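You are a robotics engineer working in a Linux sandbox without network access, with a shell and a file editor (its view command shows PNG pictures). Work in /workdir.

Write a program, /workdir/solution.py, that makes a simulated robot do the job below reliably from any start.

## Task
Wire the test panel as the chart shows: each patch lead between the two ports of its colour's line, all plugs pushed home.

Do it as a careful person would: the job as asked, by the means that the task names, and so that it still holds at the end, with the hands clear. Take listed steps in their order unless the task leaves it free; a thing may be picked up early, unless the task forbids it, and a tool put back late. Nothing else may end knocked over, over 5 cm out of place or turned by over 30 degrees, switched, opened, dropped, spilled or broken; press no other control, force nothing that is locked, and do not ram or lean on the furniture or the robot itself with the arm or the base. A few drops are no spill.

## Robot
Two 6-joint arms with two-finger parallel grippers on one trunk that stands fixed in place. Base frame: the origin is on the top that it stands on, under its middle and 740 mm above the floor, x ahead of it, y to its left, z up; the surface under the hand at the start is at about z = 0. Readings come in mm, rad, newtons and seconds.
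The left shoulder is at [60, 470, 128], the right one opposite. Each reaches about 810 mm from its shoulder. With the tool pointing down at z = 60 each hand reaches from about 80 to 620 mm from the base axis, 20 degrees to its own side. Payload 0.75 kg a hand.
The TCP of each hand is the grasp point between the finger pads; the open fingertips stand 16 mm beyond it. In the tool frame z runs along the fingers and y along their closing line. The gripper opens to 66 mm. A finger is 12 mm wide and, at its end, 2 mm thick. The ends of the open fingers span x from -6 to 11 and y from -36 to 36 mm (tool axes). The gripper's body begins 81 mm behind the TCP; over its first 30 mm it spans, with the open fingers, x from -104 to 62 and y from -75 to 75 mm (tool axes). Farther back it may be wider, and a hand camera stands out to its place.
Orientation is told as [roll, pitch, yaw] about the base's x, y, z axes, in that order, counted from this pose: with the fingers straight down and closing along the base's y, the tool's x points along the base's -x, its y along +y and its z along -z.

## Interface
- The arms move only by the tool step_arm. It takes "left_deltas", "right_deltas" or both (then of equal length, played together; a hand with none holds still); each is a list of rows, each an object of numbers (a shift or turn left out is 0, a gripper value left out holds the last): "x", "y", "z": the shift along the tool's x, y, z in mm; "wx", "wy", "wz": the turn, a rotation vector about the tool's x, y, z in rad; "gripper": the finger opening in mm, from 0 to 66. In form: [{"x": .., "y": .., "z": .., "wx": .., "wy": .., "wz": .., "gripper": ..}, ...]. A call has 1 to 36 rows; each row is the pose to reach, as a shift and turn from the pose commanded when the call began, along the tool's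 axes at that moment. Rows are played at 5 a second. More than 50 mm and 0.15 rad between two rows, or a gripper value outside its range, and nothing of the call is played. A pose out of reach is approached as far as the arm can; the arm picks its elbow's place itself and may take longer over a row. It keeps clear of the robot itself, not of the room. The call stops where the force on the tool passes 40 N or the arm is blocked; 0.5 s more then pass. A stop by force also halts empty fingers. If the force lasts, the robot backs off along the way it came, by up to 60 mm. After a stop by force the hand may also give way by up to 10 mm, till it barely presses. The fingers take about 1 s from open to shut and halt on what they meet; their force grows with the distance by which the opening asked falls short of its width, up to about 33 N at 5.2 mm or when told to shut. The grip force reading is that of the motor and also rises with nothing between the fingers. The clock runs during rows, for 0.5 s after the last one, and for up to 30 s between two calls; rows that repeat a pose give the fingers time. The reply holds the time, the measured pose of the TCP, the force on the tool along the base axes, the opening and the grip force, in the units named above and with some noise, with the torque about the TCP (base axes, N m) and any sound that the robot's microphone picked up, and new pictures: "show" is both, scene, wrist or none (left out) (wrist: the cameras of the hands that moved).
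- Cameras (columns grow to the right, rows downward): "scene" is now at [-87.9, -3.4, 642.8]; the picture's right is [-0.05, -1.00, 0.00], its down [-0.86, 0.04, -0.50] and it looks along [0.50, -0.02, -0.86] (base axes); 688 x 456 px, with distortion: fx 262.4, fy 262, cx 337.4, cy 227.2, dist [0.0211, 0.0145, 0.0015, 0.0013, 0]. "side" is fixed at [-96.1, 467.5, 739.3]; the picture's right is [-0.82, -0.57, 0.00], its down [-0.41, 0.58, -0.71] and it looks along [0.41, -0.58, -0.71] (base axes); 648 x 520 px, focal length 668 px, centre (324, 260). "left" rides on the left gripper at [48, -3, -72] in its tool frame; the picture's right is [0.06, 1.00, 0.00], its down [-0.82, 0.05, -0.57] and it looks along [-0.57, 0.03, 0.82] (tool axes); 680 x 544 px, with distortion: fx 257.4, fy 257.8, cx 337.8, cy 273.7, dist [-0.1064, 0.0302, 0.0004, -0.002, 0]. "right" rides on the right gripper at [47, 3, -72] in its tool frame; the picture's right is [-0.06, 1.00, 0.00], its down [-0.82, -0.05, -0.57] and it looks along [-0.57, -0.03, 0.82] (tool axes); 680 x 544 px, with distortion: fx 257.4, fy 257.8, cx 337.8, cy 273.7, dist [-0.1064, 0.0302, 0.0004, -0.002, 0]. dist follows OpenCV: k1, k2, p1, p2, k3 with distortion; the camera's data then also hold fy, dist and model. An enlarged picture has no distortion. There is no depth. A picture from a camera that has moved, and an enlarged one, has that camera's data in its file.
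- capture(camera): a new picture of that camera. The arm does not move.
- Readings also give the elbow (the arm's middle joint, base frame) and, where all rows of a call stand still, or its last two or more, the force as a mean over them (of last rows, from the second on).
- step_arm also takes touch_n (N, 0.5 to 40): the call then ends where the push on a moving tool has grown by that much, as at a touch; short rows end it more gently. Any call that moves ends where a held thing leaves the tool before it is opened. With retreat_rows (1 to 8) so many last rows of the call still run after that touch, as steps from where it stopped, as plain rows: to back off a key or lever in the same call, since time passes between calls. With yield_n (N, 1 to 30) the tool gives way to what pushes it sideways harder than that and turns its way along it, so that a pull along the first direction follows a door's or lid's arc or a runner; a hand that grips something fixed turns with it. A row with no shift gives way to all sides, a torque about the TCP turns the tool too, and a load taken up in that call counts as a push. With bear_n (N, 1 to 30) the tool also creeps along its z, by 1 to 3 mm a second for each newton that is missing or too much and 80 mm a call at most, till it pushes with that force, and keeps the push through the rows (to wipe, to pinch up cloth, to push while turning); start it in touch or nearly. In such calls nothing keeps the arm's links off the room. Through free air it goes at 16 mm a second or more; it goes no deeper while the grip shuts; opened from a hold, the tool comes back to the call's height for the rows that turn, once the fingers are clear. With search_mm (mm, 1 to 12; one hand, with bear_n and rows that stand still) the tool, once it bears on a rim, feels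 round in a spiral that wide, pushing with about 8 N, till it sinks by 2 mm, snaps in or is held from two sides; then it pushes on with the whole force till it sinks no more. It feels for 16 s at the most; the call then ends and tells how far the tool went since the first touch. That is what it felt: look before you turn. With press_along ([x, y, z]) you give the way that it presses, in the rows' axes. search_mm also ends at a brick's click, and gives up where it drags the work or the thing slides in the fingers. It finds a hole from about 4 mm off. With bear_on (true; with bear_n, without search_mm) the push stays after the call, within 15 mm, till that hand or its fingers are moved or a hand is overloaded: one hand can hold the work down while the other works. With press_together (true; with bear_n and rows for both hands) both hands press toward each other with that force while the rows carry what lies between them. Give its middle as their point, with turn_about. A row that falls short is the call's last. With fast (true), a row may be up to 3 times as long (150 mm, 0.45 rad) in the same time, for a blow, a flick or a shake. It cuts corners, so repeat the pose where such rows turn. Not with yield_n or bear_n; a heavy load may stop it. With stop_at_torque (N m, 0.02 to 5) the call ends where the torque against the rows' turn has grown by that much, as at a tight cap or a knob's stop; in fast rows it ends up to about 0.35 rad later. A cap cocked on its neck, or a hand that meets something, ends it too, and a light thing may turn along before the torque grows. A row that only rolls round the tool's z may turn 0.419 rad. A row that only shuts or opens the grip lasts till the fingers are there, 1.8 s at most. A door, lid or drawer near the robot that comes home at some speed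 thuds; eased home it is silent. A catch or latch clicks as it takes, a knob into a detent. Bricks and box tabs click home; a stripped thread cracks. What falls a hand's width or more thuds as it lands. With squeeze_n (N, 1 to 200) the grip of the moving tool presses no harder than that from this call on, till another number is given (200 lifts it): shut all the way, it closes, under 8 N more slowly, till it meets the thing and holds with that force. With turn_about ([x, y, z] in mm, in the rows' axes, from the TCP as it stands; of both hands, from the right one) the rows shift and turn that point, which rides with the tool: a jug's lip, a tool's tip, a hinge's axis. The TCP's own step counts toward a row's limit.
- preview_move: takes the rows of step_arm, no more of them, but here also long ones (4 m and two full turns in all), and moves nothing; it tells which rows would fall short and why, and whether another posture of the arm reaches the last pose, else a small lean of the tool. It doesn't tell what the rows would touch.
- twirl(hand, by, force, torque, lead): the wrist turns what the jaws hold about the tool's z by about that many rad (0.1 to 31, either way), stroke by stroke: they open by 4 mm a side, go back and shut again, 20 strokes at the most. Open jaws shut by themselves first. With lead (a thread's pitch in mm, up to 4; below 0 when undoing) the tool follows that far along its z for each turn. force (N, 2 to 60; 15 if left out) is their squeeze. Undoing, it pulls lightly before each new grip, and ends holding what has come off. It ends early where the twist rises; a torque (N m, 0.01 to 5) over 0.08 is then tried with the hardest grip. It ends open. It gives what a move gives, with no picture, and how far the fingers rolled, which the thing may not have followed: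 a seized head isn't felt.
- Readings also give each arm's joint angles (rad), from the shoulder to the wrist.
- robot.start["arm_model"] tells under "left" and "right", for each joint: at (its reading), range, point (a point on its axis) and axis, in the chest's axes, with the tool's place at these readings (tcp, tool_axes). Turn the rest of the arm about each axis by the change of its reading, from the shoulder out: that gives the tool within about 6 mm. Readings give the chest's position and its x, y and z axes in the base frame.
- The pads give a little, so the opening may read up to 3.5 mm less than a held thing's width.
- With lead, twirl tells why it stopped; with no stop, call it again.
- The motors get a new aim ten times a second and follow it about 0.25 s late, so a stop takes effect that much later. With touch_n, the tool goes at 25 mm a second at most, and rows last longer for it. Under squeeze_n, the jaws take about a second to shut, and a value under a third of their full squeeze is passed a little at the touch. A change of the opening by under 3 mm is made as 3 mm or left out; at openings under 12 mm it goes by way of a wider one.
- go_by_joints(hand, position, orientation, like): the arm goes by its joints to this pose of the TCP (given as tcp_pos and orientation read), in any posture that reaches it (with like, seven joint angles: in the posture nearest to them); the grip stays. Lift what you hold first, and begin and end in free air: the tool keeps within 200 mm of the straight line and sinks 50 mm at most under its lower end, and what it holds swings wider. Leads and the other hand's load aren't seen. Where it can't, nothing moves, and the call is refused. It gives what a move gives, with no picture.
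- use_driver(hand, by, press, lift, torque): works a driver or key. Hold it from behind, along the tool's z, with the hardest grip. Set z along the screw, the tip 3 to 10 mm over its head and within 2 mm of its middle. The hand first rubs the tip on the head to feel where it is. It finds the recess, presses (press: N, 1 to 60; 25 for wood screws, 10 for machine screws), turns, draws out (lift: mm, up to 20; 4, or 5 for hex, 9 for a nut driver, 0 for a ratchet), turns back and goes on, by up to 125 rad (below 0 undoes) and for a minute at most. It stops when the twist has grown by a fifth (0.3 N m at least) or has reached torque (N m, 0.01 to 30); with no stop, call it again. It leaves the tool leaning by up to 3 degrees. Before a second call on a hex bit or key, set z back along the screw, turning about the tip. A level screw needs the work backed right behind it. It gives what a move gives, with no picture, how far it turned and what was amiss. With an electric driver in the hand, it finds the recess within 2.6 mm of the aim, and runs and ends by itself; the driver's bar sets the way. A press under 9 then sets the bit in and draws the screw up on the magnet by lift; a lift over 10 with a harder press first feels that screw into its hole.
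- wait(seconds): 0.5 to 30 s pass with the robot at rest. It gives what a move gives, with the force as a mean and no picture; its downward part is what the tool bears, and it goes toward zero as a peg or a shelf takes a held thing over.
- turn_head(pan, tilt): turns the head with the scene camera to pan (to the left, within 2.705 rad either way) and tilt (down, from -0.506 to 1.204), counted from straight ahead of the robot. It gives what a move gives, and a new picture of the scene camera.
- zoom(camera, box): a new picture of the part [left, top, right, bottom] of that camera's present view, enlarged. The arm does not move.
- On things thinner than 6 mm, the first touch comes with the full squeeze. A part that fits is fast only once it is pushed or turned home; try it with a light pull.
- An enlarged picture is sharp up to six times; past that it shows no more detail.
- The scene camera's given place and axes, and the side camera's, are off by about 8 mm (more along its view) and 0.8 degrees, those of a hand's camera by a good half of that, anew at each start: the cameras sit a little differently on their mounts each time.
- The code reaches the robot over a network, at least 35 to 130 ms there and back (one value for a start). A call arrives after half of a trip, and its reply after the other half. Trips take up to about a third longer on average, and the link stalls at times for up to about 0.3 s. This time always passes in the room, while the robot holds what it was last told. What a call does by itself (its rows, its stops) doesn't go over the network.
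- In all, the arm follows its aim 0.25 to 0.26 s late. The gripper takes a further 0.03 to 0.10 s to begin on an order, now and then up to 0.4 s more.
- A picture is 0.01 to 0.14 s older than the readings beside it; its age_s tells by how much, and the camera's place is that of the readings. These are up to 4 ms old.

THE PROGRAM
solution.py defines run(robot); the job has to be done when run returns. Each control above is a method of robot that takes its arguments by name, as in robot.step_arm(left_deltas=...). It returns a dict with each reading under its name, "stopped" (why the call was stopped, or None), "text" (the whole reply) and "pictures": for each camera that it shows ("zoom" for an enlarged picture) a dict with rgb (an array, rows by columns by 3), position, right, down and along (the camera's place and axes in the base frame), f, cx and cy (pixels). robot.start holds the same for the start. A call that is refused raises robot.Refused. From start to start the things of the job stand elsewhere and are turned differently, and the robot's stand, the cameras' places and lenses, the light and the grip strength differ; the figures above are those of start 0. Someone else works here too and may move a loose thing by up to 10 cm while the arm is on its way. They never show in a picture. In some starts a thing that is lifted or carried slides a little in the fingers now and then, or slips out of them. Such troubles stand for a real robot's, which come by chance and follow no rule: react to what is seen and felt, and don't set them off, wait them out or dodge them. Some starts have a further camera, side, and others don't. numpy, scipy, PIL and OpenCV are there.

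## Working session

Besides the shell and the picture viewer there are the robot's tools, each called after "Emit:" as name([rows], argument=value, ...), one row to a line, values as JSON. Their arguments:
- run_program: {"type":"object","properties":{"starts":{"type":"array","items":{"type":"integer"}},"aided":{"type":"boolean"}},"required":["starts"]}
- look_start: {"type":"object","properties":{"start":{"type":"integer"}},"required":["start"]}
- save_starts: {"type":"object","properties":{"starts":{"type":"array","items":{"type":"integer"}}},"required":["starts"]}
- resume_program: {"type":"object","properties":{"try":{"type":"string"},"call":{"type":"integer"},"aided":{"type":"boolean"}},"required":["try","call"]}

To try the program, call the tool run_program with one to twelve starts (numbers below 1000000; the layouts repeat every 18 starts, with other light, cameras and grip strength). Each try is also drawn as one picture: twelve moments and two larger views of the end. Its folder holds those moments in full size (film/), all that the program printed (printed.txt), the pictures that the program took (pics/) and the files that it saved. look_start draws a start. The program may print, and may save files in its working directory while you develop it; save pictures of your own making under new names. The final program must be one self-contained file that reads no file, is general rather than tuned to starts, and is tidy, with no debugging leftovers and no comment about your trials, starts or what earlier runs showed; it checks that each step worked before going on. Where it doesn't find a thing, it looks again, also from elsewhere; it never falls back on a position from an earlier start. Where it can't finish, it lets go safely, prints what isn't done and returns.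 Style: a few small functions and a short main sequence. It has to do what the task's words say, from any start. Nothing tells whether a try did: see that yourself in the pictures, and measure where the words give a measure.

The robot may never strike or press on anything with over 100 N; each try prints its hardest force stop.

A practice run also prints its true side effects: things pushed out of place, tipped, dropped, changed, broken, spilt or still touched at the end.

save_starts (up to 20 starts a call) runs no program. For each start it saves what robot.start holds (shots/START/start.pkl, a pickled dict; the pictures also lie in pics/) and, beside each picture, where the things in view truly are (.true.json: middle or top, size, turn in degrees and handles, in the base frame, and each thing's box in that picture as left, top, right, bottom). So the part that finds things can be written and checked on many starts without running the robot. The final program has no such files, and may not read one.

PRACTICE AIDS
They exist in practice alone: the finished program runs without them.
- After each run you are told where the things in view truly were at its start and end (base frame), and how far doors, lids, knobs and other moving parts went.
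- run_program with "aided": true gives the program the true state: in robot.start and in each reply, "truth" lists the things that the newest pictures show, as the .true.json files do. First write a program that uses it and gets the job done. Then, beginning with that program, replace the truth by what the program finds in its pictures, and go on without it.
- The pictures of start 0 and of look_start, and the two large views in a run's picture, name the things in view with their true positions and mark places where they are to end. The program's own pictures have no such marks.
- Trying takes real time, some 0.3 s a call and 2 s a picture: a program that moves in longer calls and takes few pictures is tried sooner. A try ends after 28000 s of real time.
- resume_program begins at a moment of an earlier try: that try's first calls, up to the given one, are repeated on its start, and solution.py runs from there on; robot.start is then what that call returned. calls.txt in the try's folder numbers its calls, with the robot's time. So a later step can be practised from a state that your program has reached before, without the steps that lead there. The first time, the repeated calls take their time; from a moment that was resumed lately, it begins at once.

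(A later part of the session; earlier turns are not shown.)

```bash
cd /workdir && cat src/20_plugs.py src/30_arm.py
```

```text
# ---------------------------------------------------------------- the plugs

# A plug along its own axis, from the middle of its body towards the pin.
RADIUS, PIN_RADIUS, SLEEVE_RADII = 6.5, 1.6, (4.0, 2.75)
BODY_HALF, PIN_TIP, SLEEVE_END = 14.0, 28.0, -24.0

# Colours as (log red/green, log green/blue) against the mat's.
TINTS = {"red": (1.40, -0.07), "yellow": (0.42, 1.05), "green": (-0.65, 0.45), "blue": (-0.20, -0.72)}
GREY_TINT = (0.22, -0.10)
COLOURS = (*TINTS, "white", "black")


def chroma(rgb, sigma=0.8):
    level = np.log(blur(rgb, sigma) + 4)
    return level[..., :2] - level[..., 1:], level[..., 1]


def mat_tint(rgb):
    """The colour of the mat: the commonest greenish one in the picture."""
    tint = chroma(rgb, 2.0)[0][::2, ::2].reshape(-1, 2)
    tint = tint[(tint[:, 0] < -0.04) & (tint[:, 0] > -0.5) & (tint[:, 1] > 0.03) & (tint[:, 1] < 0.5)]
    if len(tint) < 200:
        raise Trouble("the mat is not in view")
    centre = np.median(tint, 0)
    for reach in (0.1, 0.06, 0.04):
        near = np.linalg.norm(tint - centre, axis=1) < reach
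        centre = np.median(tint[near], 0) if near.any() else centre
    return centre


def colour_maps(rgb, mat):
    """For each lead's colour and for the mat, how surely each pixel has it."""
    tint, level = chroma(rgb)
    tint = tint - mat
    maps = {"mat": ramp(np.linalg.norm(tint, axis=2), 0.16, 0.08)}
    for name, goal in (*TINTS.items(), ("grey", GREY_TINT)):
        size = np.hypot(*goal)
        along = tint @ np.array(goal) / size ** 2
        aside = np.abs(tint @ np.array([-goal[1], goal[0]])) / size
        if name == "grey":
            maps[name] = ramp(along, 0.3, 0.7) * ramp(along, 2.0, 1.6) * ramp(aside, 0.18, 0.11)
        else:
            maps[name] = ramp(along, 0.25, 0.6) * ramp(aside - 0.2 * size * along, 0.2, 0.1)
    weight, paper = (cv2.resize(blur(cv2.resize(image, None, fx=0.125, fy=0.125, interpolation=cv2.INTER_AREA), 3),
                                level.shape[::-1]) for image in (maps["mat"] + 1e-4, (maps["mat"] + 1e-4) * level))
    light = level - paper / weight
    grey, plain = maps.pop("grey"), 1 - np.max([maps[name] for name in TINTS], 0)
    maps["white"] = np.maximum(grey * ramp(light, -0.25, 0.05), ramp(light, 0.4, 0.6) * ramp(tint[..., 1], 0.3, 0.15) * plain)
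    dark = grey * ramp(light, 0.1, -0.2)
    maps["black"] = np.maximum(dark, cv2.dilate(dark, np.ones((5, 5))) * ramp(light, -0.2, -0.5) * plain)
    return maps


class Plug:
    """A level plug by the middle of its body and the direction of its pin."""

    def __init__(self, colour, centre, yaw, score=0.0):
        self.colour, self.centre, self.yaw, self.score = colour, np.array(centre, float), yaw, score

    @property
    def pose(self):
        return pose(rot(self.yaw * UP), self.centre)

    def at(self, along):
        return self.centre + np.multiply.outer(along, heading(self.yaw))

    def rim(self, along, radius):
        angles = np.linspace(0, 2 * np.pi, 20, endpoint=False)
        return self.at(along) + radius * (np.outer(np.cos(angles), heading(self.yaw + np.pi / 2)) + np.outer(np.sin(angles), UP))


def plug_stencils():
    """Seen from above at 1 mm a pixel, for every ten degrees: what is plug, less what is around it."""
    x, y = np.mgrid[-38:39, -38:39]
    for yaw in np.radians(np.arange(0, 360, 10)):
        along, aside = x * np.cos(yaw) + y * np.sin(yaw), np.abs(y * np.cos(yaw) - x * np.sin(yaw))
        body = (np.abs(along) <= BODY_HALF) & (aside <= RADIUS - 1)
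        sleeve = (along < -BODY_HALF - 2) & (along > SLEEVE_END - 7) & (aside <= np.where(along > SLEEVE_END, 3, 1.5))
        beside = (along < BODY_HALF) & (along > SLEEVE_END) & (np.abs(aside - np.where(along > -BODY_HALF - 3, 10, 8)) <= 1.5)
        ahead = (along > BODY_HALF + 3) & (along < PIN_TIP + 8) & (aside <= 6) & ((aside > 2.5) | (along > PIN_TIP + 1))
        yield yaw, np.float32(0.6 * body / body.sum() + 0.4 * sleeve / sleeve.sum()
                              - 0.7 * beside / beside.sum() - 0.7 * ahead / ahead.sum())


STENCILS = list(plug_stencils())


def distinct(plugs, least):
    """The plugs with at least this score, the surest first, less those that lie within a surer one."""
    kept, along = [], np.arange(SLEEVE_END, BODY_HALF, 3.0)
    for plug in sorted(plugs, key=lambda plug: -plug.score):
        if plug.score > least and all(np.linalg.norm(other.at(along) - plug.centre, axis=1).min() > 9 for other in kept):
            kept.append(plug)
    return kept


def find_plugs(plan, mat, origin, colour):
    """The plugs in a plan of one colour (1 mm a pixel, rows along x) that lie on the mat, the likeliest first."""
    plan, mat = (np.pad(np.nan_to_num(image).astype(np.float32), 48) for image in (plan, mat))
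    thick, around = blur(plan, 3.0), cv2.blur(plan, (41, 41))
    rows, columns = np.nonzero((thick > 0.62) & (around < 0.5) & (cv2.blur(mat, (61, 61)) > 0.25)
                               & (thick == cv2.dilate(thick, np.ones((9, 9)))))
    found = []
    for index in np.argsort(-thick[rows, columns])[:30]:
        row, column = rows[index], columns[index]
        crop = plan[row - 47:row + 48, column - 47:column + 48]
        (score, place), yaw = max(((peak(cv2.matchTemplate(crop, stencil, cv2.TM_CCORR)), yaw) for yaw, stencil in STENCILS),
                                  key=lambda match: match[0][0])
        centre = (origin[0] + row - 57 + place[1], origin[1] + column - 57 + place[0], RADIUS)
        found.append(Plug(colour, centre, wrap(yaw), score=score))
    return distinct(found, 0.45)


def fit_plug(view, likeness, plug):
    """The plug moved on the table till its outline best covers its colour in the picture."""
    pixels = view.project(np.vstack([plug.rim(along, 14.0) for along in (SLEEVE_END - 8, PIN_TIP)]))
    low = np.maximum(pixels.min(0), 0).astype(int)
    high = np.minimum(pixels.max(0), likeness.shape[::-1]).astype(int)
    if np.any(high - low < 8):
        return Plug(plug.colour, plug.centre, plug.yaw)
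    scale = 260.0 / np.max(high - low)
    gain = cv2.resize(np.float32(likeness[low[1]:high[1], low[0]:high[0]]), None, fx=scale, fy=scale) - 0.5
    parts = (((BODY_HALF, RADIUS), (-BODY_HALF, RADIUS)), ((-BODY_HALF, SLEEVE_RADII[0]), (SLEEVE_END, SLEEVE_RADII[1])))

    def moved(step):
        return Plug(plug.colour, plug.centre + (step[0], step[1], 0), plug.yaw + step[2] / 20)

    def cover(step):
        mask = np.zeros(gain.shape, np.uint8)
        for part in parts:
            outline = view.project(np.vstack([moved(step).rim(along, radius) for along, radius in part]))
            hull = cv2.convexHull(np.int32(((outline - low + 0.5) * scale - 0.5) * 16))
            cv2.fillConvexPoly(mask, hull, 255, cv2.LINE_AA, 4)
        return mask / 255.0

    start = np.vstack([np.zeros(3), 2.0 * np.eye(3)])
    best = minimize(lambda step: -np.sum(cover(step) * gain), start[0], method="Nelder-Mead",
                    options={"initial_simplex": start, "xatol": 0.1, "fatol": 1.0})
    fitted = moved(best.x)
    fitted.score = 0.5 - best.fun / max(cover(best.x).sum(), 1.0)
    return fitted


def plug_edges():
    """The edges of a plug seen from behind and above: points (x along it, z up) and the ways the edges run."""
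    points, ways = [], []
    for along, radius, angles in ((BODY_HALF, RADIUS - 0.1, np.arange(4, 80, 8)), (0.8 - BODY_HALF, RADIUS - 0.1, np.arange(92, 135, 7)),
                                  (SLEEVE_END, SLEEVE_RADII[1], np.arange(15, 130, 28)), (-BODY_HALF, SLEEVE_RADII[0], (15, 45)),
                                  (PIN_TIP - 0.6, 1.1, (15, 40))):
        for angle in np.radians(np.outer((-1, 1), angles).ravel()):
            points.append((along, radius * np.sin(angle), radius * np.cos(angle)))
            ways.append((0.0, np.cos(angle), -np.sin(angle)))
    taper = (SLEEVE_RADII[0] - SLEEVE_RADII[1]) / (-BODY_HALF - SLEEVE_END)
    lines = [(SLEEVE_END + along, SLEEVE_RADII[1] + taper * along, taper) for along in (1, 2.5, 4)]
    lines += [(along, RADIUS - 0.1, 0.0) for along in (-12, -10.5, -9, 11, 12.5)] + [(along, PIN_RADIUS, 0.0) for along in (24.5, 25.5)]
    for (along, radius, slope), side in itertools.product(lines, (-1, 1)):
        points.append((along, side * radius, 0.0))
        ways.append((1.0, side * slope, 0.0))
    return np.array(points), np.array(ways)


def sharp_edges(rgb, sigma):
    """For twelve directions, how surely a sharp edge runs that way through each pixel."""
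    level = np.log(blur(rgb, sigma) + 10)
    across, down = (cv2.Sobel(level - blur(level, 3 * sigma), -1, *order) * sigma / 8 for order in ((1, 0), (0, 1)))
    slope = np.array([np.linalg.norm(down * np.cos(angle) - across * np.sin(angle), axis=2) for angle in np.arange(12) * np.pi / 12])
    along = np.roll(slope, 6, 0)
    return np.maximum(slope - along, 0) / (slope + along + 0.03)


def fit_held(view, mount, held):
    """The pose in the tool's frame of the plug between the fingers, near to `held`, and how well its edges show."""
    points, ways = plug_edges()
    camera, sight = inv(mount), (held[:3, 3] - mount[:3, 3]) * (1, 0, 1)
    size = view.focal[0] / np.linalg.norm(sight)
    sight /= np.linalg.norm(sight)
    axes = np.array([np.cross(sight, (0, 1, 0)), sight, (0, 1, 0)])
    runs = np.subtract(*(view.pixels(apply(camera @ held, points + step * ways)) for step in (0.1, 0.0)))
    bins = np.rint(np.arctan2(runs[:, 1], runs[:, 0]) / np.pi * 12).astype(int) % 12
    sharp = sharp_edges(view.rgb, 0.1 * size)
    for sigma, reach, step in ((0.3, (9, 9, 0.5, 0.5), (0.5, 1.5, 0.5, 0.04)), (0.15, (0.75, 3, 0.5, 0.08), (0.25, 0.75, 0.25, 0.02)),
                               (0.08, (0.3, 1.5, 0.2, 0.03), (0.1, 0.3, 0.1, 0.006))):
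        edges = np.array([blur(image, sigma * size) for image in sharp])
        *offsets, pitches = (np.arange(-round(far / near), round(far / near) + 1) * near for far, near in zip(reach, step))
        shifts, trials = np.array(list(itertools.product(*offsets))) @ axes, []
        for pitch in pitches:
            turned = nudged(held, np.array([0, 0, 0, 0, pitch, 0]))
            local = apply(camera @ turned, points) + (shifts @ camera[:3, :3].T)[:, None]
            cells = np.clip(local[..., :2] / local[..., 2:] * view.focal + view.centre + 0.5, 0, np.array(edges.shape[:0:-1]) - 1).astype(int)
            scores = edges[bins, cells[..., 1], cells[..., 0]].mean(1)
            trials.append((scores.max(), shifted(turned, shifts[scores.argmax()])))
        score, held = max(trials, key=lambda trial: trial[0])
    return held, score


# ---------------------------------------------------------------- the arms

FINGER_TIP, FINGER_HALF_WIDTH = 16.0, 5.5
SHOULDER_LIMIT = 1.31
WORK_MIDDLE = np.array([400.0, 0.0, PORT_Z])

# How far each joint's command has to lead it downward and upward (rad), and the change per 100 mm of lever.
PLAY = np.array([[-3.5, -24.5, -9.2, -2.5, -4.0, -3.0], [3.5, 9.7, 7.9, 2.5, 4.0, 3.0]]) / 1000
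PLAY_BY_LEVER = np.array([[0, -9.5, 2.9, 0, 0, 0], [0, -3.3, 2.9, 0, 0, 0]]) / 1000
STIFFNESS = np.array([145.0, 280.0, 290.0, 63.0, 160.0, 12.0]) * 1000

# What is unknown at first: the panel's frame against the base, the joints' zeros, the camera's mount.
ARM_DOUBT = np.r_[25.0, 25.0, 1.5, 0.003, 0.003, 0.025, 0.02, 0.01, 0.01, 0.06, 0.06, 0.06, [8.0] * 3, [0.02] * 3]
VIEW_DOUBT = np.diag(np.repeat((0.3, 0.002), 3) ** 2)


def tool_axes(yaw, tilt, roll=0.0):
    """Fingers down, tilted forward, rolled about the forward line and then turned."""
    return rot(yaw * UP) @ rot((roll, 0, 0)) @ rot((0, -tilt, 0)) @ TOOL_DOWN


class Chain:
    """An arm's six joints and the tool pose that they are read to give."""

    def __init__(self, model, chest):
        self.used = np.flatnonzero(np.linalg.norm(model["axis"], axis=1))
        self.at, self.range, self.axes = (np.array(model[name])[self.used] for name in ("at", "range", "axis"))
        self.axes /= np.linalg.norm(self.axes, axis=1, keepdims=True)
        self.points = np.array(model["point"])[self.used] + chest
        self.tool = pose(Rotation.from_matrix(np.transpose(model["tool_axes"])).as_matrix(), np.add(model["tcp"], chest))

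    def forward(self, joints):
        """The tool's pose and its slopes (6 x 6) by the joints."""
        link, axes, points = np.eye(4), [], []
        for axis, point, angle in zip(self.axes, self.points, joints - self.at):
            axes.append(link[:3, :3] @ axis)
            points.append(apply(link, point))
            turn = rot(axis * angle)
            link = link @ pose(turn, point - turn @ point)
        tool = link @ self.tool
        return tool, np.hstack([np.cross(axes, tool[:3, 3] - points), axes]).T

    def solve(self, goal, joints):
        """The joints nearest to the given ones that reach the goal, or None."""
        scale = np.repeat((1.0, 200.0), 3)
        for _ in range(25):
            tool, slopes = self.forward(joints)
            miss, slopes = twist_to(goal, tool) * scale, slopes * scale[:, None]
            if np.abs(miss).max() < 0.02:
                return joints
            step = np.linalg.solve(slopes.T @ slopes + 25 * np.eye(6), slopes.T @ miss)
            joints = np.clip(joints + step * min(1.0, 0.4 / np.abs(step).max()), *self.range.T)
        return None


class Hand:
    """One arm with its gripper and camera, moved by where its fingers truly are."""

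    def __init__(self, robot, side):
        self.robot, self.side, self.panel, self.held = robot, side, None, None
        self.sign = 1.0 if side == "left" else -1.0
        self.chain = Chain(robot.start["arm_model"][side], np.array(robot.start["chest position"]))
        self.take_reading(robot.start)
        self.told_mount = inv(self.chain.forward(self.joints)[0]) @ View(robot.start["pictures"][side]).read
        self.mount, self.rest = self.told_mount, self.joints
        self.errors, self.doubt = np.zeros(18), np.diag(ARM_DOUBT ** 2)
        self.lead, self.last_way, self.play_scale = np.zeros(6), np.zeros(6), np.ones(6)

    def take_reading(self, reading):
        self.reading, self.width = reading, reading[self.side + "_grip_width"]
        turn = Rotation.from_euler("xyz", reading[self.side + "_orientation"]).as_matrix()
        coarse = np.array(reading[self.side + "_joint angles"])[self.chain.used]
        fine = self.chain.solve(pose(turn @ TOOL_DOWN, reading[self.side + "_tcp_pos"]), coarse)
        self.joints = coarse if fine is None else fine

    def corrections(self, errors):
        """The true camera pose is `before` @ (tool pose of the corrected joints) @ `after`."""
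        anchor = pose(np.eye(3), WORK_MIDDLE)
        return nudged(anchor, errors[:6]) @ inv(anchor), self.told_mount @ nudged(np.eye(4), errors[12:])

    def camera(self, errors):
        before, after = self.corrections(errors)
        return before @ self.chain.forward(self.joints + errors[6:12])[0] @ after

    @property
    def pose(self):
        return self.camera(self.errors) @ inv(self.mount)

    def joints_for(self, goal, near=None):
        """The joint readings at which the tool truly has this pose, or None if it is out of reach."""
        before, after = self.corrections(self.errors)
        zeros = self.errors[6:12]
        joints = self.chain.solve(inv(before) @ goal @ self.mount @ inv(after), (self.joints if near is None else near) + zeros)
        return None if joints is None or joints[0] - zeros[0] > SHOULDER_LIMIT else joints - zeros

    def reaches(self, goal, elbow=0.5):
        """Whether the pose is within reach with the elbow still this far bent and the wrist not straight."""
        joints = self.joints_for(goal, self.rest)
        return joints is not None and joints[2] > elbow and joints[4] > 0.25

    def play(self, joints):
        """The least and the greatest lead of the commands over joints at rest."""
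        edges = PLAY + PLAY_BY_LEVER * (abs(self.chain.forward(joints)[1][2, 1]) - 450) / 100
        return edges.mean(0) + (edges - edges.mean(0)) * self.play_scale

    def plan(self, goals, step):
        """Commanded poses along straight lines through the goals, and the joints' last command."""
        start, joints, lead, poses = self.pose, self.joints, self.lead, []
        for goal in goals:
            parts = line(start, goal, step, 0.08)
            for part in parts:
                before, joints = joints, self.joints_for(part, joints)
                if joints is None:
                    raise Trouble(f"the {self.side} hand cannot reach {np.round(goal[:3, 3])}")
                low, high = self.play(joints)
                way = (joints - before) * len(parts)
                lead = np.where(way > 0.0025, high, np.where(way < -0.0025, low, lead))
                poses.append(self.chain.forward(joints + lead)[0])
            start = goal
        return poses, joints + lead, np.sign(way) * (np.abs(way) > 0.0025)

    def follow(self, poses, command, grip=None):
        """Play commanded poses, the last of which is that of the joint command."""
        origin = self.chain.forward(self.joints + self.lead)[0]
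        poses = [part for start, end in zip([origin] + poses, poses) for part in line(start, end, 48.0, 0.14)] + poses[-1:] * 2
        while poses:
            chunk, poses = poses[:36], poses[36:]
            self.play_rows([twist_to(inv(origin) @ target, np.eye(4)) for target in chunk], grip)
            origin = chunk[-1]
            if self.reading["stopped"] or "out of reach" in self.reading["text"]:
                self.lead = np.zeros(6)
                raise Trouble(f"the {self.side} hand was stopped: {self.reading['stopped'] or 'out of reach'}")
        self.lead = command - self.joints

    def move(self, *goals, step=25.0, grip=None, free=True):
        """Go through the goals; `free` tells that nothing is expected to hold the tool back."""
        poses, command, way = self.plan(goals, step)
        before = self.joints
        self.follow(poses, command, grip)
        if free:
            self.learn_play(way, np.abs(self.joints - before))

    def press(self, goal, point, way, force):
        """Slide along `way` to the goal, leading each joint by what it takes to push there with this force."""
        joints = self.joints_for(goal)
        if joints is None:
            raise Trouble(f"the {self.side} hand cannot reach far enough to push")
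        slopes, (low, high) = self.chain.forward(joints)[1], self.play(joints)
        forward = ramp(np.linalg.solve(slopes, np.r_[way, 0, 0, 0]), -2e-4, 2e-4)
        wrench = force * np.r_[way, np.cross(point - goal[:3, 3], way)]
        command = joints + low + (high - low) * forward + slopes.T @ wrench / STIFFNESS
        self.follow([self.chain.forward(command)[0]], command)

    def swing_to(self, goal):
        """Go by the joints, where a straight line does not lead."""
        angles = Rotation.from_matrix(goal[:3, :3] @ TOOL_DOWN).as_euler("xyz")
        try:
            self.take_reading(self.robot.go_by_joints(hand=self.side, position=goal[:3, 3].tolist(), orientation=angles.tolist()))
        except self.robot.Refused as refusal:
            print(f"the {self.side} hand cannot go back: {refusal}")
        self.lead = np.zeros(6)

    def learn_play(self, way, travel):
        """A joint that has just moved trails its command by its play: correct the books and the play by that."""
        low, high = self.play(self.joints)
        moved = (travel > 0.002) & (way != 0)
        surprise = self.lead - np.where(moved, np.where(way > 0, high, low), np.clip(self.lead, low, high))
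        turned = moved & (way == -self.last_way) & (travel < 0.15)
        self.play_scale = np.clip(self.play_scale + 0.3 * turned * way * surprise / (high - low), 0.6, 1.5)
        self.lead = self.lead - surprise * np.where(travel > 0.03, 1.0, 0.6)
        self.last_way = np.where(moved, way, self.last_way)

    def play_rows(self, steps, grip=None, **options):
        rows = [dict(zip(("x", "y", "z", "wx", "wy", "wz"), map(float, step))) for step in steps]
        if grip is not None:
            rows = [{**row, "gripper": float(grip)} for row in rows]
        try:
            self.take_reading(self.robot.step_arm(**{self.side + "_deltas": rows}, **options))
        except self.robot.Refused as refusal:
            raise Trouble(f"the {self.side} hand's move was refused: {refusal}") from refusal

    def set_grip(self, opening, **options):
        """Open or shut the fingers and wait till they stand still."""
        for _ in range(4):
            before = self.width
            self.play_rows(np.zeros((3, 6)), opening, **options)
            if abs(self.width - before) < 0.5 or abs(self.width - opening) < 1.5:
                break

    def look(self, box=None):
        """A picture from the hand's camera, whole or enlarged, with its true pose."""
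        reply = self.robot.zoom(camera=self.side, box=box) if box else self.robot.capture(camera=self.side)
        self.take_reading(reply if self.side + "_tcp_pos" in reply else self.reading)
        view = View(reply["pictures"]["zoom" if box else self.side])
        view.pose = self.camera(self.errors)
        return view

    def camera_slopes(self, errors):
        centre = self.camera(errors)
        return np.transpose([twist_to(self.camera(errors + step), centre) for step in np.diag(ARM_DOUBT * 1e-3)]) / (ARM_DOUBT * 1e-3)

    def locate(self, view, lost=False):
        """Register the view against the panel's face and learn the arm's errors from it; tells if that worked."""
        slopes = self.camera_slopes(self.errors)
        doubt, guess = slopes @ self.doubt @ slopes.T + 4 * VIEW_DOUBT, view.pose
        if lost:
            trials = []
            for _, shift in self.panel.rough_shifts(view, np.clip(self.panel.local(guess[:3, 3])[0], -190, 190), 70, 50):
                view.pose = shifted(guess, shift)
                trials.append((self.panel.register(view, doubt, (8, 8, 6, 6, 4, 4, 4, 2, 2))[1], view.pose))
            view.pose = max(trials, key=lambda trial: trial[0])[1]
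        weight, agreeing = self.panel.register(view, doubt, (4, 4, 2, 2, 1, 1) if np.trace(doubt) > 3 else (2, 1, 1))
        if agreeing < (300 if lost else 25):
            view.pose = guess
            return False
        noise = np.linalg.inv(weight / 4 + 0.1 * np.linalg.inv(doubt)) + VIEW_DOUBT
        self.doubt += np.diag(np.minimum(ARM_DOUBT, np.tile(np.repeat((5.0, 0.01), 3), 3)) * 0.01) ** 2
        errors = self.errors
        for _ in range(3):
            slopes = self.camera_slopes(errors)
            gain = self.doubt @ slopes.T @ np.linalg.inv(slopes @ self.doubt @ slopes.T + noise)
            errors = self.errors + gain @ (twist_to(view.pose, self.camera(errors)) + slopes @ (errors - self.errors))
        self.errors, self.doubt = errors, self.doubt - gain @ slopes @ self.doubt
        return True

    def find_fingertips(self, views):
        """Place the camera on the hand by the open fingers' corners, which stay dark in all the views."""
        level = np.max([blur(view.rgb[..., 1], 0.7) / np.percentile(view.rgb[..., 1], 75) for view in views], 0)
        corners = np.array([(FINGER_HALF_WIDTH, side * self.width / 2, FINGER_TIP) for side in (-1, 1)])
        _, patches, sizes, middles = cv2.connectedComponentsWithStats(np.uint8(level < 0.45))
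        fingers = sorted(1 + np.argsort(-sizes[1:, cv2.CC_STAT_AREA])[:2], key=lambda patch: middles[patch, 0])
        if len(fingers) < 2:
            raise Trouble(f"the {self.side} hand's fingertips are not to be seen")
        seen = []
        for inward, patch in zip((1, -1), fingers):
            rows, columns = np.nonzero(patches == patch)
            reach = columns * inward - rows
            seen.append((columns[reach >= reach.max() - 1].mean(), rows[reach >= reach.max() - 1].mean()))
        doubt = np.repeat((6.0, 0.008), 3)

        def misses(step):
            return np.r_[(views[0].pixels(apply(inv(nudged(self.told_mount, step * doubt)), corners)) - seen).ravel(), step]

        fit = least_squares(misses, np.zeros(6))
        if np.abs(fit.x).max() > 4:
            raise Trouble(f"the {self.side} hand's fingertips are not where they can be")
        self.mount = nudged(self.told_mount, fit.x * doubt)
```

```bash
cd /workdir && cat src/40_survey.py src/45_chart.py
```

```text
# ---------------------------------------------------------------- the head camera

class Head:
    """The head camera, turned to the work once and then placed by the panel."""

    def __init__(self, robot, pan, tilt):
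        self.robot = robot
        self.whole = View(robot.turn_head(pan=pan, tilt=tilt)["pictures"]["scene"])

    def look(self, points):
        """An enlarged picture that holds the points."""
        view = View(self.robot.zoom(camera="scene", box=self.whole.box(points))["pictures"]["zoom"])
        view.pose = self.whole.pose
        return view


def corners(*ranges):
    return np.array(list(itertools.product(*ranges)), float)


def find_panel(robot):
    """The head camera's view of the work and the panel in it."""
    for pan, tilt in ((0.0, 0.95), (0.0, 0.85), (0.2, 0.95), (-0.2, 0.95)):
        head = Head(robot, pan, tilt)
        row = find_port_row(head.look(corners((340, 540), (-380, 420), (0, 60))))
        if row is None:
            continue
        panel = Panel(*row)
        views = [head.look(panel.point(*corners((u - 125, u + 125), (-55, 55)).T)) for u in (-185, 0, 185)]
        try:
            panel.photograph(views)
        except Trouble:
            continue
        head.whole.pose = views[0].pose
        return head, panel
    raise Trouble("the panel was not found")


def follow_panel(head, panel):
    """Find the panel's face again, for the panel may have slid on the mat or been moved."""
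    view = head.look(panel.point(*corners((-380, 380), (-45, 45), (-100, 100)).T))
    fixed, lever = view.pose, view.pose[:3, 3] - panel.middle
    motions = np.array([[4, 0, 0, 0, 0, 0], [0, 4, 0, 0, 0, 0], 0.02 * np.r_[np.cross(UP, lever), UP]])
    doubt = motions.T @ motions + VIEW_DOUBT / 400
    agreeing, found = panel.register(view, doubt, (8, 6, 4, 4, 2, 2))[1], view.pose
    if agreeing < 0.8 * min(panel.agreeing, 400):
        trials = []
        for ahead, turn in itertools.product(np.arange(-100, 101, 25), np.radians(np.arange(-24, 25, 3))):
            view.pose = nudged(fixed, np.r_[rot(turn * UP) @ lever - lever + ahead * panel.inward, turn * UP])
            score, shift = panel.rough_shifts(view, 0.0, 260, 110)[0]
            trials.append((score, shifted(view.pose, shift - panel.inward * shift[2] * (lever @ panel.inward) / lever[2] - shift[2] * UP)))
        for _, view.pose in sorted(trials, key=lambda trial: -trial[0])[:3]:
            count = panel.register(view, doubt, (8, 8, 6, 6, 4, 4, 2, 2))[1]
            if count > agreeing:
                agreeing, found = count, view.pose
    if agreeing < 100:
        raise Trouble("the panel's face is hidden")
    motion, panel.agreeing = fixed @ inv(found), agreeing
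    panel.place(np.r_[apply(motion, panel.middle)[:2], PORT_Z], panel.yaw + rotvec(motion[:3, :3])[2])


def panel_mask(view, panel):
    """The pixels of a view that show the panel, the things on it or the plugs in it."""
    mask = np.zeros(view.rgb.shape[:2], np.uint8)
    for half, low, high, front in ((FACE_HALF_LENGTH + 1, 0, PANEL_HEIGHT, 3), (FACE_HALF_LENGTH - 12, 0, KNOB_HEIGHT, -15),
                                   (PORT_U[-1] + RADIUS, PORT_Z - RADIUS, PORT_Z + RADIUS, 2 * BODY_HALF)):
        box = panel.point(*corners(np.linspace(-half, half, 40), (low - PORT_Z, high - PORT_Z), (-PANEL_DEPTH, front)).T)
        outline = view.project(box[apply(inv(view.pose), box)[:, 2] > 20])
        if len(outline):
            cv2.fillConvexPoly(mask, cv2.convexHull(np.int32(outline)), 1)
    return mask > 0


class Survey:
    """What the views show on the mat: a plan of each colour (1 mm a pixel) and the loose plugs."""

    GRID = table_grid((50.0, 600.0), (-440.0, 630.0), RADIUS, 1.0)

    def __init__(self, views, hidden):
        self.views, self.maps, margins, plans = views, [], [], []
        for view, mask in zip(views, hidden):
            self.maps.append({name: image * ~mask for name, image in colour_maps(view.rgb, mat_tint(view.rgb)).items()})
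            pixels = np.float32(view.project(self.GRID))
            margins.append(np.minimum(pixels, view.rgb.shape[1::-1] - pixels).min(2))
            plans.append([cv2.remap(np.float32(image), pixels, None, cv2.INTER_LINEAR) for image in self.maps[-1].values()])
        self.best = np.argmax(margins, 0)
        self.plans = dict(zip(self.maps[0], np.choose(self.best, plans)))
        self.leads = np.max([self.plans[colour] for colour in COLOURS], 0)

    def cells(self, points):
        cells = np.rint(np.asarray(points)[..., :2] - self.GRID[0, 0, :2]).astype(int)
        return tuple(np.moveaxis(np.clip(cells, 0, np.array(self.GRID.shape[:2]) - 1), -1, 0))

    def share(self, plan, plug, along, aside):
        """The plan's mean over the points so far along the plug and to either side of it."""
        across = np.outer(np.r_[aside, np.negative(aside)], heading(plug.yaw + np.pi / 2))
        return plan[self.cells(plug.at(np.asarray(along, float))[:, None] + across)].mean()

    def plugs(self, colour):
        """The plugs of a colour, the surest first; one without a cord is less sure."""
        mask = np.uint8(self.plans[colour] > 0.5)
        thin = mask > cv2.dilate(cv2.morphologyEx(mask, cv2.MORPH_OPEN, np.ones((7, 7))), np.ones((7, 7)))
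        parts = cv2.connectedComponents(cv2.dilate(mask, np.ones((9, 9))))[1]
        plugs = []
        for rough in find_plugs(self.plans[colour], self.plans["mat"], self.GRID[0, 0], colour)[:4]:
            which = self.best[self.cells(rough.centre)]
            plug = fit_plug(self.views[which], self.maps[which][colour], rough)
            cord = np.sum(thin & (parts == parts[self.cells(plug.centre)]))
            plug.score = (plug.score + rough.score) / 2 - 0.2 * ramp(cord, 200, 30)
            plugs.append(plug)
        return distinct(plugs, 0.6)

    def cord(self, plug):
        """The cord behind a plug, as short pieces that point towards it."""
        piece, turns = Plug(plug.colour, plug.at(SLEEVE_END + 5), plug.yaw), np.radians([0, -4, 4, -8, 8, -13, 13, -20, 20])
        for _ in range(30):
            ways = [Plug(plug.colour, piece.centre, piece.yaw + turn) for turn in turns]
            way = max(ways, key=lambda way: self.share(self.plans[plug.colour], way, -np.arange(3, 15), [0.5]))
            piece = Plug(plug.colour, way.at(-5.0), way.yaw)
            yield piece

    def left_edge(self):
        """The y at which the mat ends to the left of the panel."""
        (near, far), _ = self.cells([(300, 0), (480, 0)])
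        return self.GRID[0, np.flatnonzero(self.plans["mat"][near:far].mean(0) > 0.5).max(initial=0), 1]


def head_survey(head, panel):
    seams = (-440, -90, 250, 630)
    views = [head.look(corners((70, 580), (low - 30, high + 30), (0,))) for low, high in zip(seams, seams[1:])]
    return Survey(views, [panel_mask(view, panel) for view in views])


# ---------------------------------------------------------------- the chart

# How much darker than the paper each line's colour is printed, as logarithms of red, green and blue.
INKS = {"red": (0.24, 1.32, 1.35), "yellow": (0.07, 0.26, 1.5), "green": (1.25, 0.46, 0.98),
        "blue": (1.3, 0.85, 0.25), "white": (0.0, 0.0, 0.0), "black": (1.4, 1.4, 1.35)}


def chart_dots(view, radius):
    """The colours of the chart's row of twelve dots of this radius (pixels), from the left; none if it does not show."""
    level = np.log(blur(view.rgb, 0.12 * radius) + 12)
    ink = blur(cv2.morphologyEx(level, cv2.MORPH_CLOSE, np.ones((int(5 * radius),) * 2)), radius) - level
    dark = np.minimum(ink.max(2), 0.4)
    rim = cv2.dilate(dark, np.ones((3, 3)))
    ways = [np.array([np.sin(angle), np.cos(angle)]) * radius for angle in np.radians(np.arange(-30, 211, 30))]
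    response = blur(np.sort([ndimage.shift(rim, way, order=1) - ndimage.shift(dark, 1.6 * way, order=1) for way in ways], 0)[:3].mean(0), 0.7)
    dots = np.argwhere((response > 0.1) & (response == cv2.dilate(response, np.ones((7, 7)))))
    near, best = cv2.dilate(response, np.ones((5, 5))), (0.08, None)
    for first, last in itertools.permutations(dots, 2):
        rise, run = last - first
        if run > 3 * abs(rise) and 40 < run / radius < 90:
            row = tuple(np.rint(np.linspace(first, last, len(PORT_U))).astype(int).T)
            best = max(best, (np.sort(near[row])[:4].mean(), row), key=lambda match: match[0])
    if best[1] is None:
        return []
    return [min(INKS, key=lambda name: np.linalg.norm(dot - INKS[name])) for dot in blur(ink, 0.2 * radius)[best[1]]]


def read_chart(head, panel):
    """The colour that belongs in each port."""
    for half, top in ((240, 300), (300, 340), (200, 270), (380, 400)):
        board = panel.point(*corners((-half, half), (60, top), (-PANEL_DEPTH - 70,)).T)
        view = head.look(board)
        for radius in (5.8, 5.2, 6.4):
            colours = chart_dots(view, radius * view.focal[0] / np.linalg.norm(board.mean(0) - view.pose[:3, 3]))
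            if colours and all(colours.count(colour) == 2 for colour in colours):
                return colours
    raise Trouble("the chart could not be read")
```

```bash
cd /workdir && cat src/50_skills.py
```

```text
# ---------------------------------------------------------------- moving about

OPENING = 24.0


def parked(hand):
    return pose(tool_axes(0.0, 0.0), (310.0, 550.0, 270.0) if hand.sign > 0 else (300.0, -400.0, 260.0))


def gripper_points():
    """Points on the outside of the open fingers, the gripper's body and its camera, in the tool's frame."""
    half = OPENING / 2
    sections = np.array([(-FINGER_HALF_WIDTH, FINGER_HALF_WIDTH, half + 2, FINGER_TIP), (-9, 13, half + 14, -8), (-14, 22, half + 27, -35),
                         (-16, 22, half + 30, -70), (-36, 26, 76, -81), (-104, 62, 25, -81), (-104, 62, 25, -120)])
    cuts = np.vstack([np.linspace(first, second, 5) for first, second in zip(sections, sections[1:])])
    return np.vstack([corners(np.linspace(front, back, 4), np.linspace(-side, side, 5), (z,)) for front, back, side, z in cuts])


GRIPPER = gripper_points()


def fits(hand, tool, elbow=0.5):
    """Whether the hand reaches the pose and is clear of the panel there."""
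    return hand.panel.distance(apply(tool, GRIPPER)) > 3 and hand.reaches(tool, elbow)


def travel(hand, goal, **options):
    """Up, across and down again, the crossing as high as the arm reaches."""
    def raised(end):
        heights = (shifted(end, max(height - end[2, 3], 0.0) * UP) for height in (150.0, 120.0, 95.0))
        return next(filter(hand.reaches, heights), end)

    hand.move(raised(hand.pose), raised(goal), goal, step=35.0, **options)


def let_go(hand):
    """Open the fingers and draw them up off whatever was between them."""
    if hand.width < OPENING - 2:
        hand.set_grip(OPENING)
    hand.held, across = None, hand.pose[:3, 1]
    if hand.pose[2, 3] < 90:
        hand.move(shifted(hand.pose, 42 * (UP - across[2] * across) + 8 * hand.pose[:3, 0]), step=10.0, free=False)


def go_home(hand):
    """Take the empty hand out of the way and out of the head camera's view."""
    if np.linalg.norm(twist_to(parked(hand), hand.pose)) < 25:
        return
    try:
        let_go(hand)
        travel(hand, parked(hand))
    except Trouble:
        rise = hand.pose[:3, :3].T @ (UP - 0.3 * heading(0.0)) * max(130 - hand.pose[2, 3], 0.0)
        hand.play_rows(np.outer(np.arange(1, 9) / 8, np.r_[rise, 0, 0, 0]))
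        hand.swing_to(parked(hand))


def calibrate(hand):
    """Learn the arm's errors from views of the panel's face, and the camera's place from the fingertips."""
    views, lost = [], True
    for aside, out, height, yaw, tilt, roll in ((130, 80, 170, 0, 40, 0), (200, 90, 120, -30, 30, 0), (0, 80, 110, 0, 30, -20),
                                                (120, 130, 110, 30, 20, 0), (200, 100, 120, 0, 15, 0)):
        turn = tool_axes(hand.panel.yaw + hand.sign * np.radians(yaw), np.radians(tilt), hand.sign * np.radians(roll))
        hand.move(pose(turn, (hand.panel.middle[0] - out, hand.sign * aside, height)), step=35.0, grip=66.0)
        lost = not hand.locate(hand.look(), lost) and lost
        views.append(hand.look([198, 130, 478, 320]))
    if lost:
        raise Trouble(f"the {hand.side} hand's camera does not find the panel")
    hand.find_fingertips(views)


def hand_survey(hand, x, y):
    """The mat around a place as the hand's camera shows it from above."""
    travel(hand, pose(tool_axes(0.0, 0.0), (x, y, 130.0)), grip=66.0)
    view = hand.look()
    hand.locate(view)
    return Survey([view], [finger_mask(view.rgb) | panel_mask(view, hand.panel)])


# ---------------------------------------------------------------- handling a plug

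HELD_BOX = [268, 150, 408, 310]
TIP = np.array([PIN_TIP, 0.0, 0.0])

# A way to hold a lying plug: the fingers' tilt, whether the hand faces its cord, and the place along its body.
Grip = namedtuple("Grip", "tilt turn along")
PLAIN_GRIP = Grip(np.radians(20), 0.0, -2.0)
GRIPS = [Grip(np.radians(tilt), turn, along) for tilt in (20, 28, 10, 38, 0, -15, -30) for turn in (0.0, np.pi) for along in (-2.0, 2.0, -7.0)]


def grasp_pose(plug, grip):
    """The tool's pose that holds a lying plug, the fingertips down on the mat."""
    axes = tool_axes(plug.yaw + grip.turn, grip.tilt)
    depth = FINGER_TIP - (RADIUS - FINGER_HALF_WIDTH * abs(np.sin(grip.tilt))) / np.cos(grip.tilt)
    return pose(axes, plug.at(grip.along) - depth * axes[:, 2])


def held_by(grip):
    """The plug's pose in the tool's frame."""
    plug = Plug(None, (0.0, 0.0, RADIUS), 0.0)
    return inv(grasp_pose(plug, grip)) @ plug.pose


def backed(tool, distance):
    return shifted(tool, -distance * tool[:3, 2])


def can_grasp(hand, tool, elbow=0.5):
    """Whether the hand can come down to this pose along its fingers."""
    return all(fits(hand, backed(tool, distance), elbow) for distance in (0.0, 20.0, 40.0, 65.0))


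def holding(held, place, yaw, roll=0.0):
    """The tool's pose that has its plug level at this place, rolled about the plug's own axis."""
    return pose(rot(yaw * UP) @ rot((roll, 0, 0)), place) @ inv(held)


def sight(hand, plug):
    """The plug as the hand's camera finds it now."""
    view = hand.look()
    hand.locate(view)
    view.pose = hand.camera(hand.errors)
    found = fit_plug(view, colour_maps(view.rgb, mat_tint(view.rgb))[plug.colour], plug)
    if found.score < 0.7 or np.linalg.norm(found.centre - plug.centre) > 8:
        raise Trouble(f"the {plug.colour} plug is no longer where it was seen")
    return found


def shut_on(hand, held):
    hand.set_grip(0.0)
    if not has_plug(hand):
        raise Trouble(f"the {hand.side} hand shut on {hand.width:.1f} mm, which is not a plug's body")
    hand.held = held


def has_plug(hand):
    return -2.5 < hand.width - 2 * RADIUS < 0


def descend(hand, tool):
    for distance, step in ((16, 6.0), (7, 6.0), (-1, 4.0)):
        hand.move(backed(tool, distance), step=step, free=distance > 0)


def take(hand, plug, grip):
    """Pick a lying plug up between the fingertips."""
    travel(hand, backed(grasp_pose(plug, grip), 65), grip=OPENING)
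    plug = sight(hand, plug)
    hand.move(backed(grasp_pose(plug, grip), 28), step=12.0)
    plug = sight(hand, plug)
    descend(hand, grasp_pose(plug, grip))
    shut_on(hand, pose(held_by(grip)[:3, :3], apply(inv(hand.pose), plug.centre) * (1, 0, 1)))
    body = plug.at(np.arange(SLEEVE_END, PIN_TIP + 1, 4.0))
    back = next((out * -hand.panel.inward for out in range(0, 60, 10) if hand.panel.distance(
        body + (PORT_Z - RADIUS) * UP - out * hand.panel.inward) > RADIUS + 2), -60 * hand.panel.inward)
    hand.move(shifted(hand.pose, back + 12 * UP), shifted(hand.pose, back + 50 * UP), step=12.0)
    if not has_plug(hand):
        raise Trouble(f"the {plug.colour} plug slipped out of the fingers")


def drag_cord(hand, tool, shift):
    """Pinch a cord so lightly that it would slide rather than tear or pull a plug, and shift it."""
    travel(hand, backed(tool, 65), grip=OPENING)
    descend(hand, tool)
    try:
        hand.set_grip(0.0, squeeze_n=6)
        hand.move(shifted(tool, 12 * UP), shifted(tool, shift + 12 * UP), step=8.0, free=False)
    finally:
        hand.set_grip(OPENING, squeeze_n=200)


def check_hold(hand, trust=1.0):
    """See how the plug sits in the fingers; a small change is believed only by this share."""
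    held, score = fit_held(hand.look(HELD_BOX), hand.mount, hand.held)
    if score < 0.2 or not has_plug(hand):
        raise Trouble(f"the plug has slipped in the {hand.side} hand")
    change = twist_to(held, hand.held)
    small = np.linalg.norm(apply(held, TIP) - apply(hand.held, TIP)) < 1.5 and np.linalg.norm(change[3:]) < 0.05
    hand.held = nudged(hand.held, change * (trust if small else 1.0))


def carry(hand, *goals):
    """Take the held plug through the goals, first back from the panel if that is in the way."""
    start = hand.pose
    if min(hand.panel.distance(apply(part, np.vstack([GRIPPER, apply(hand.held, TIP)]))) for part in line(start, goals[0], 15.0, 0.2)) < 15:
        back = max(100 - hand.panel.local(start[:3, 3])[2], 0.0) * -hand.panel.inward + max(85 - start[2, 3], 0.0) * UP
        goals = (next(filter(hand.reaches, (shifted(start, back), shifted(start, back / 2))), start), *goals)
    hand.move(*goals, step=20.0)


def lay(hand, spot):
    """Put the held plug down on the mat."""
    carry(hand, shifted(holding(hand.held, spot.centre, spot.yaw), 45 * UP))
    hand.move(shifted(holding(hand.held, spot.centre, spot.yaw), 2 * UP), step=8.0, free=False)
    let_go(hand)


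def hang_over(hand, spot):
    """Lift the whole lead clear of the others by the held plug and lower it in a loop behind the spot."""
    def high(*place):
        options = (holding(hand.held, place, 0.0, -hand.sign * roll) for roll in np.radians((0, 20, 30, 40, 50)))
        return next(filter(hand.reaches, options), holding(hand.held, place, 0.0))

    (x, y, _), start = spot.centre, hand.pose[1, 3]
    carry(hand, high(300, start, 200), high(300, start, 350))
    hand.move(high(x - 70, y + 45, 350), high(x + 60, y + 45, 350), step=20.0)
    for place in ((x + 60, y + 45, 310), (x, y + 45, 265), (x - 70, y + 45, 170), (x - 70, y, 120)):
        hand.move(high(*place), step=15.0)


# ---------------------------------------------------------------- plugging in

PIN_LENGTH = PIN_TIP - BODY_HALF
AIMS = ((0, 0), (0, 0), (0, 1.2), (0, -1.2), (1.2, 0), (-1.2, 0))


def port_pose(panel, held, port, roll, out, aim=(0, 0)):
    """The tool's pose that has the pin's tip this far in front of a port."""
    return holding(held, panel.point(PORT_U[port] + aim[0], aim[1], out + PIN_TIP), panel.yaw, roll)


def port_roll(hand, held, port, most=30):
    """The least lean towards the hand's own side with which it gets its plug into the port, or None."""
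    for roll in -hand.sign * np.radians(np.arange(0, most + 1, 10)):
        if all(fits(hand, port_pose(hand.panel, held, port, roll, out), 0.8) for out in (-PIN_LENGTH, 15, 45)):
            return roll
    return None


def tip_out(hand):
    """How far the held pin's tip is in front of the panel's face."""
    return hand.panel.local(apply(hand.pose @ hand.held, TIP))[2]


def line_up(hand, port, roll, aim):
    """Glide up to the port, minding by the hand's camera where the port and the pin are."""
    for out in (22, 12, 8, 5, 2):
        hand.move(port_pose(hand.panel, hand.held, port, roll, out, aim), step=6.0)
        if not hand.locate(hand.look()) and out > 10:
            raise Trouble("the panel's face is not where it was")
        if out in (22, 8):
            check_hold(hand, 0.5)


def push(hand, port, roll, aim):
    """Push the pin in, no harder than it takes; tells whether it snapped home."""
    panel, force, snapped = hand.panel, 0.0, False
    for _ in range(30):
        out = tip_out(hand)
        hand.press(port_pose(panel, hand.held, port, roll, out - 2, aim), panel.port(port), panel.inward, force)
        stuck = out - tip_out(hand) < 0.7
        if stuck and (snapped or force >= (12 if out > -3 else 21)):
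            break
        snapped = snapped or "heard: snap" in hand.reading["text"]
        force += 3.0 * stuck
    hand.press(hand.pose, panel.port(port), panel.inward, -2.0)
    return snapped


def plug_in(hand, port):
    """Bring the held plug to a port, push it home and let go."""
    check_hold(hand)
    panel, roll = hand.panel, port_roll(hand, hand.held, port, 40)
    if roll is None:
        raise Trouble(f"the plug sits too crookedly in the {hand.side} hand")
    approach = [shifted(port_pose(panel, hand.held, port, roll, out), rise * UP) for out, rise in ((90, 30), (70, 30), (50, 30), (40, 10))]
    carry(hand, next(filter(hand.reaches, approach), approach[-1]))
    if not hand.locate(hand.look()):
        raise Trouble("the panel's face is not where it was")
    hand.move(approach[-1], step=12.0)
    for aim in AIMS:
        line_up(hand, port, roll, aim)
        if push(hand, port, roll, aim):
            panel.plugged.add(port)
            return let_go(hand)
        draw_out(hand)
    raise Trouble(f"the plug does not go into port {port + 1}")


def draw_out(hand):
    """Back the held plug away from the panel's face."""
    hand.move(shifted(hand.pose, (tip_out(hand) - 30) * hand.panel.inward), step=4.0, free=False)
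```

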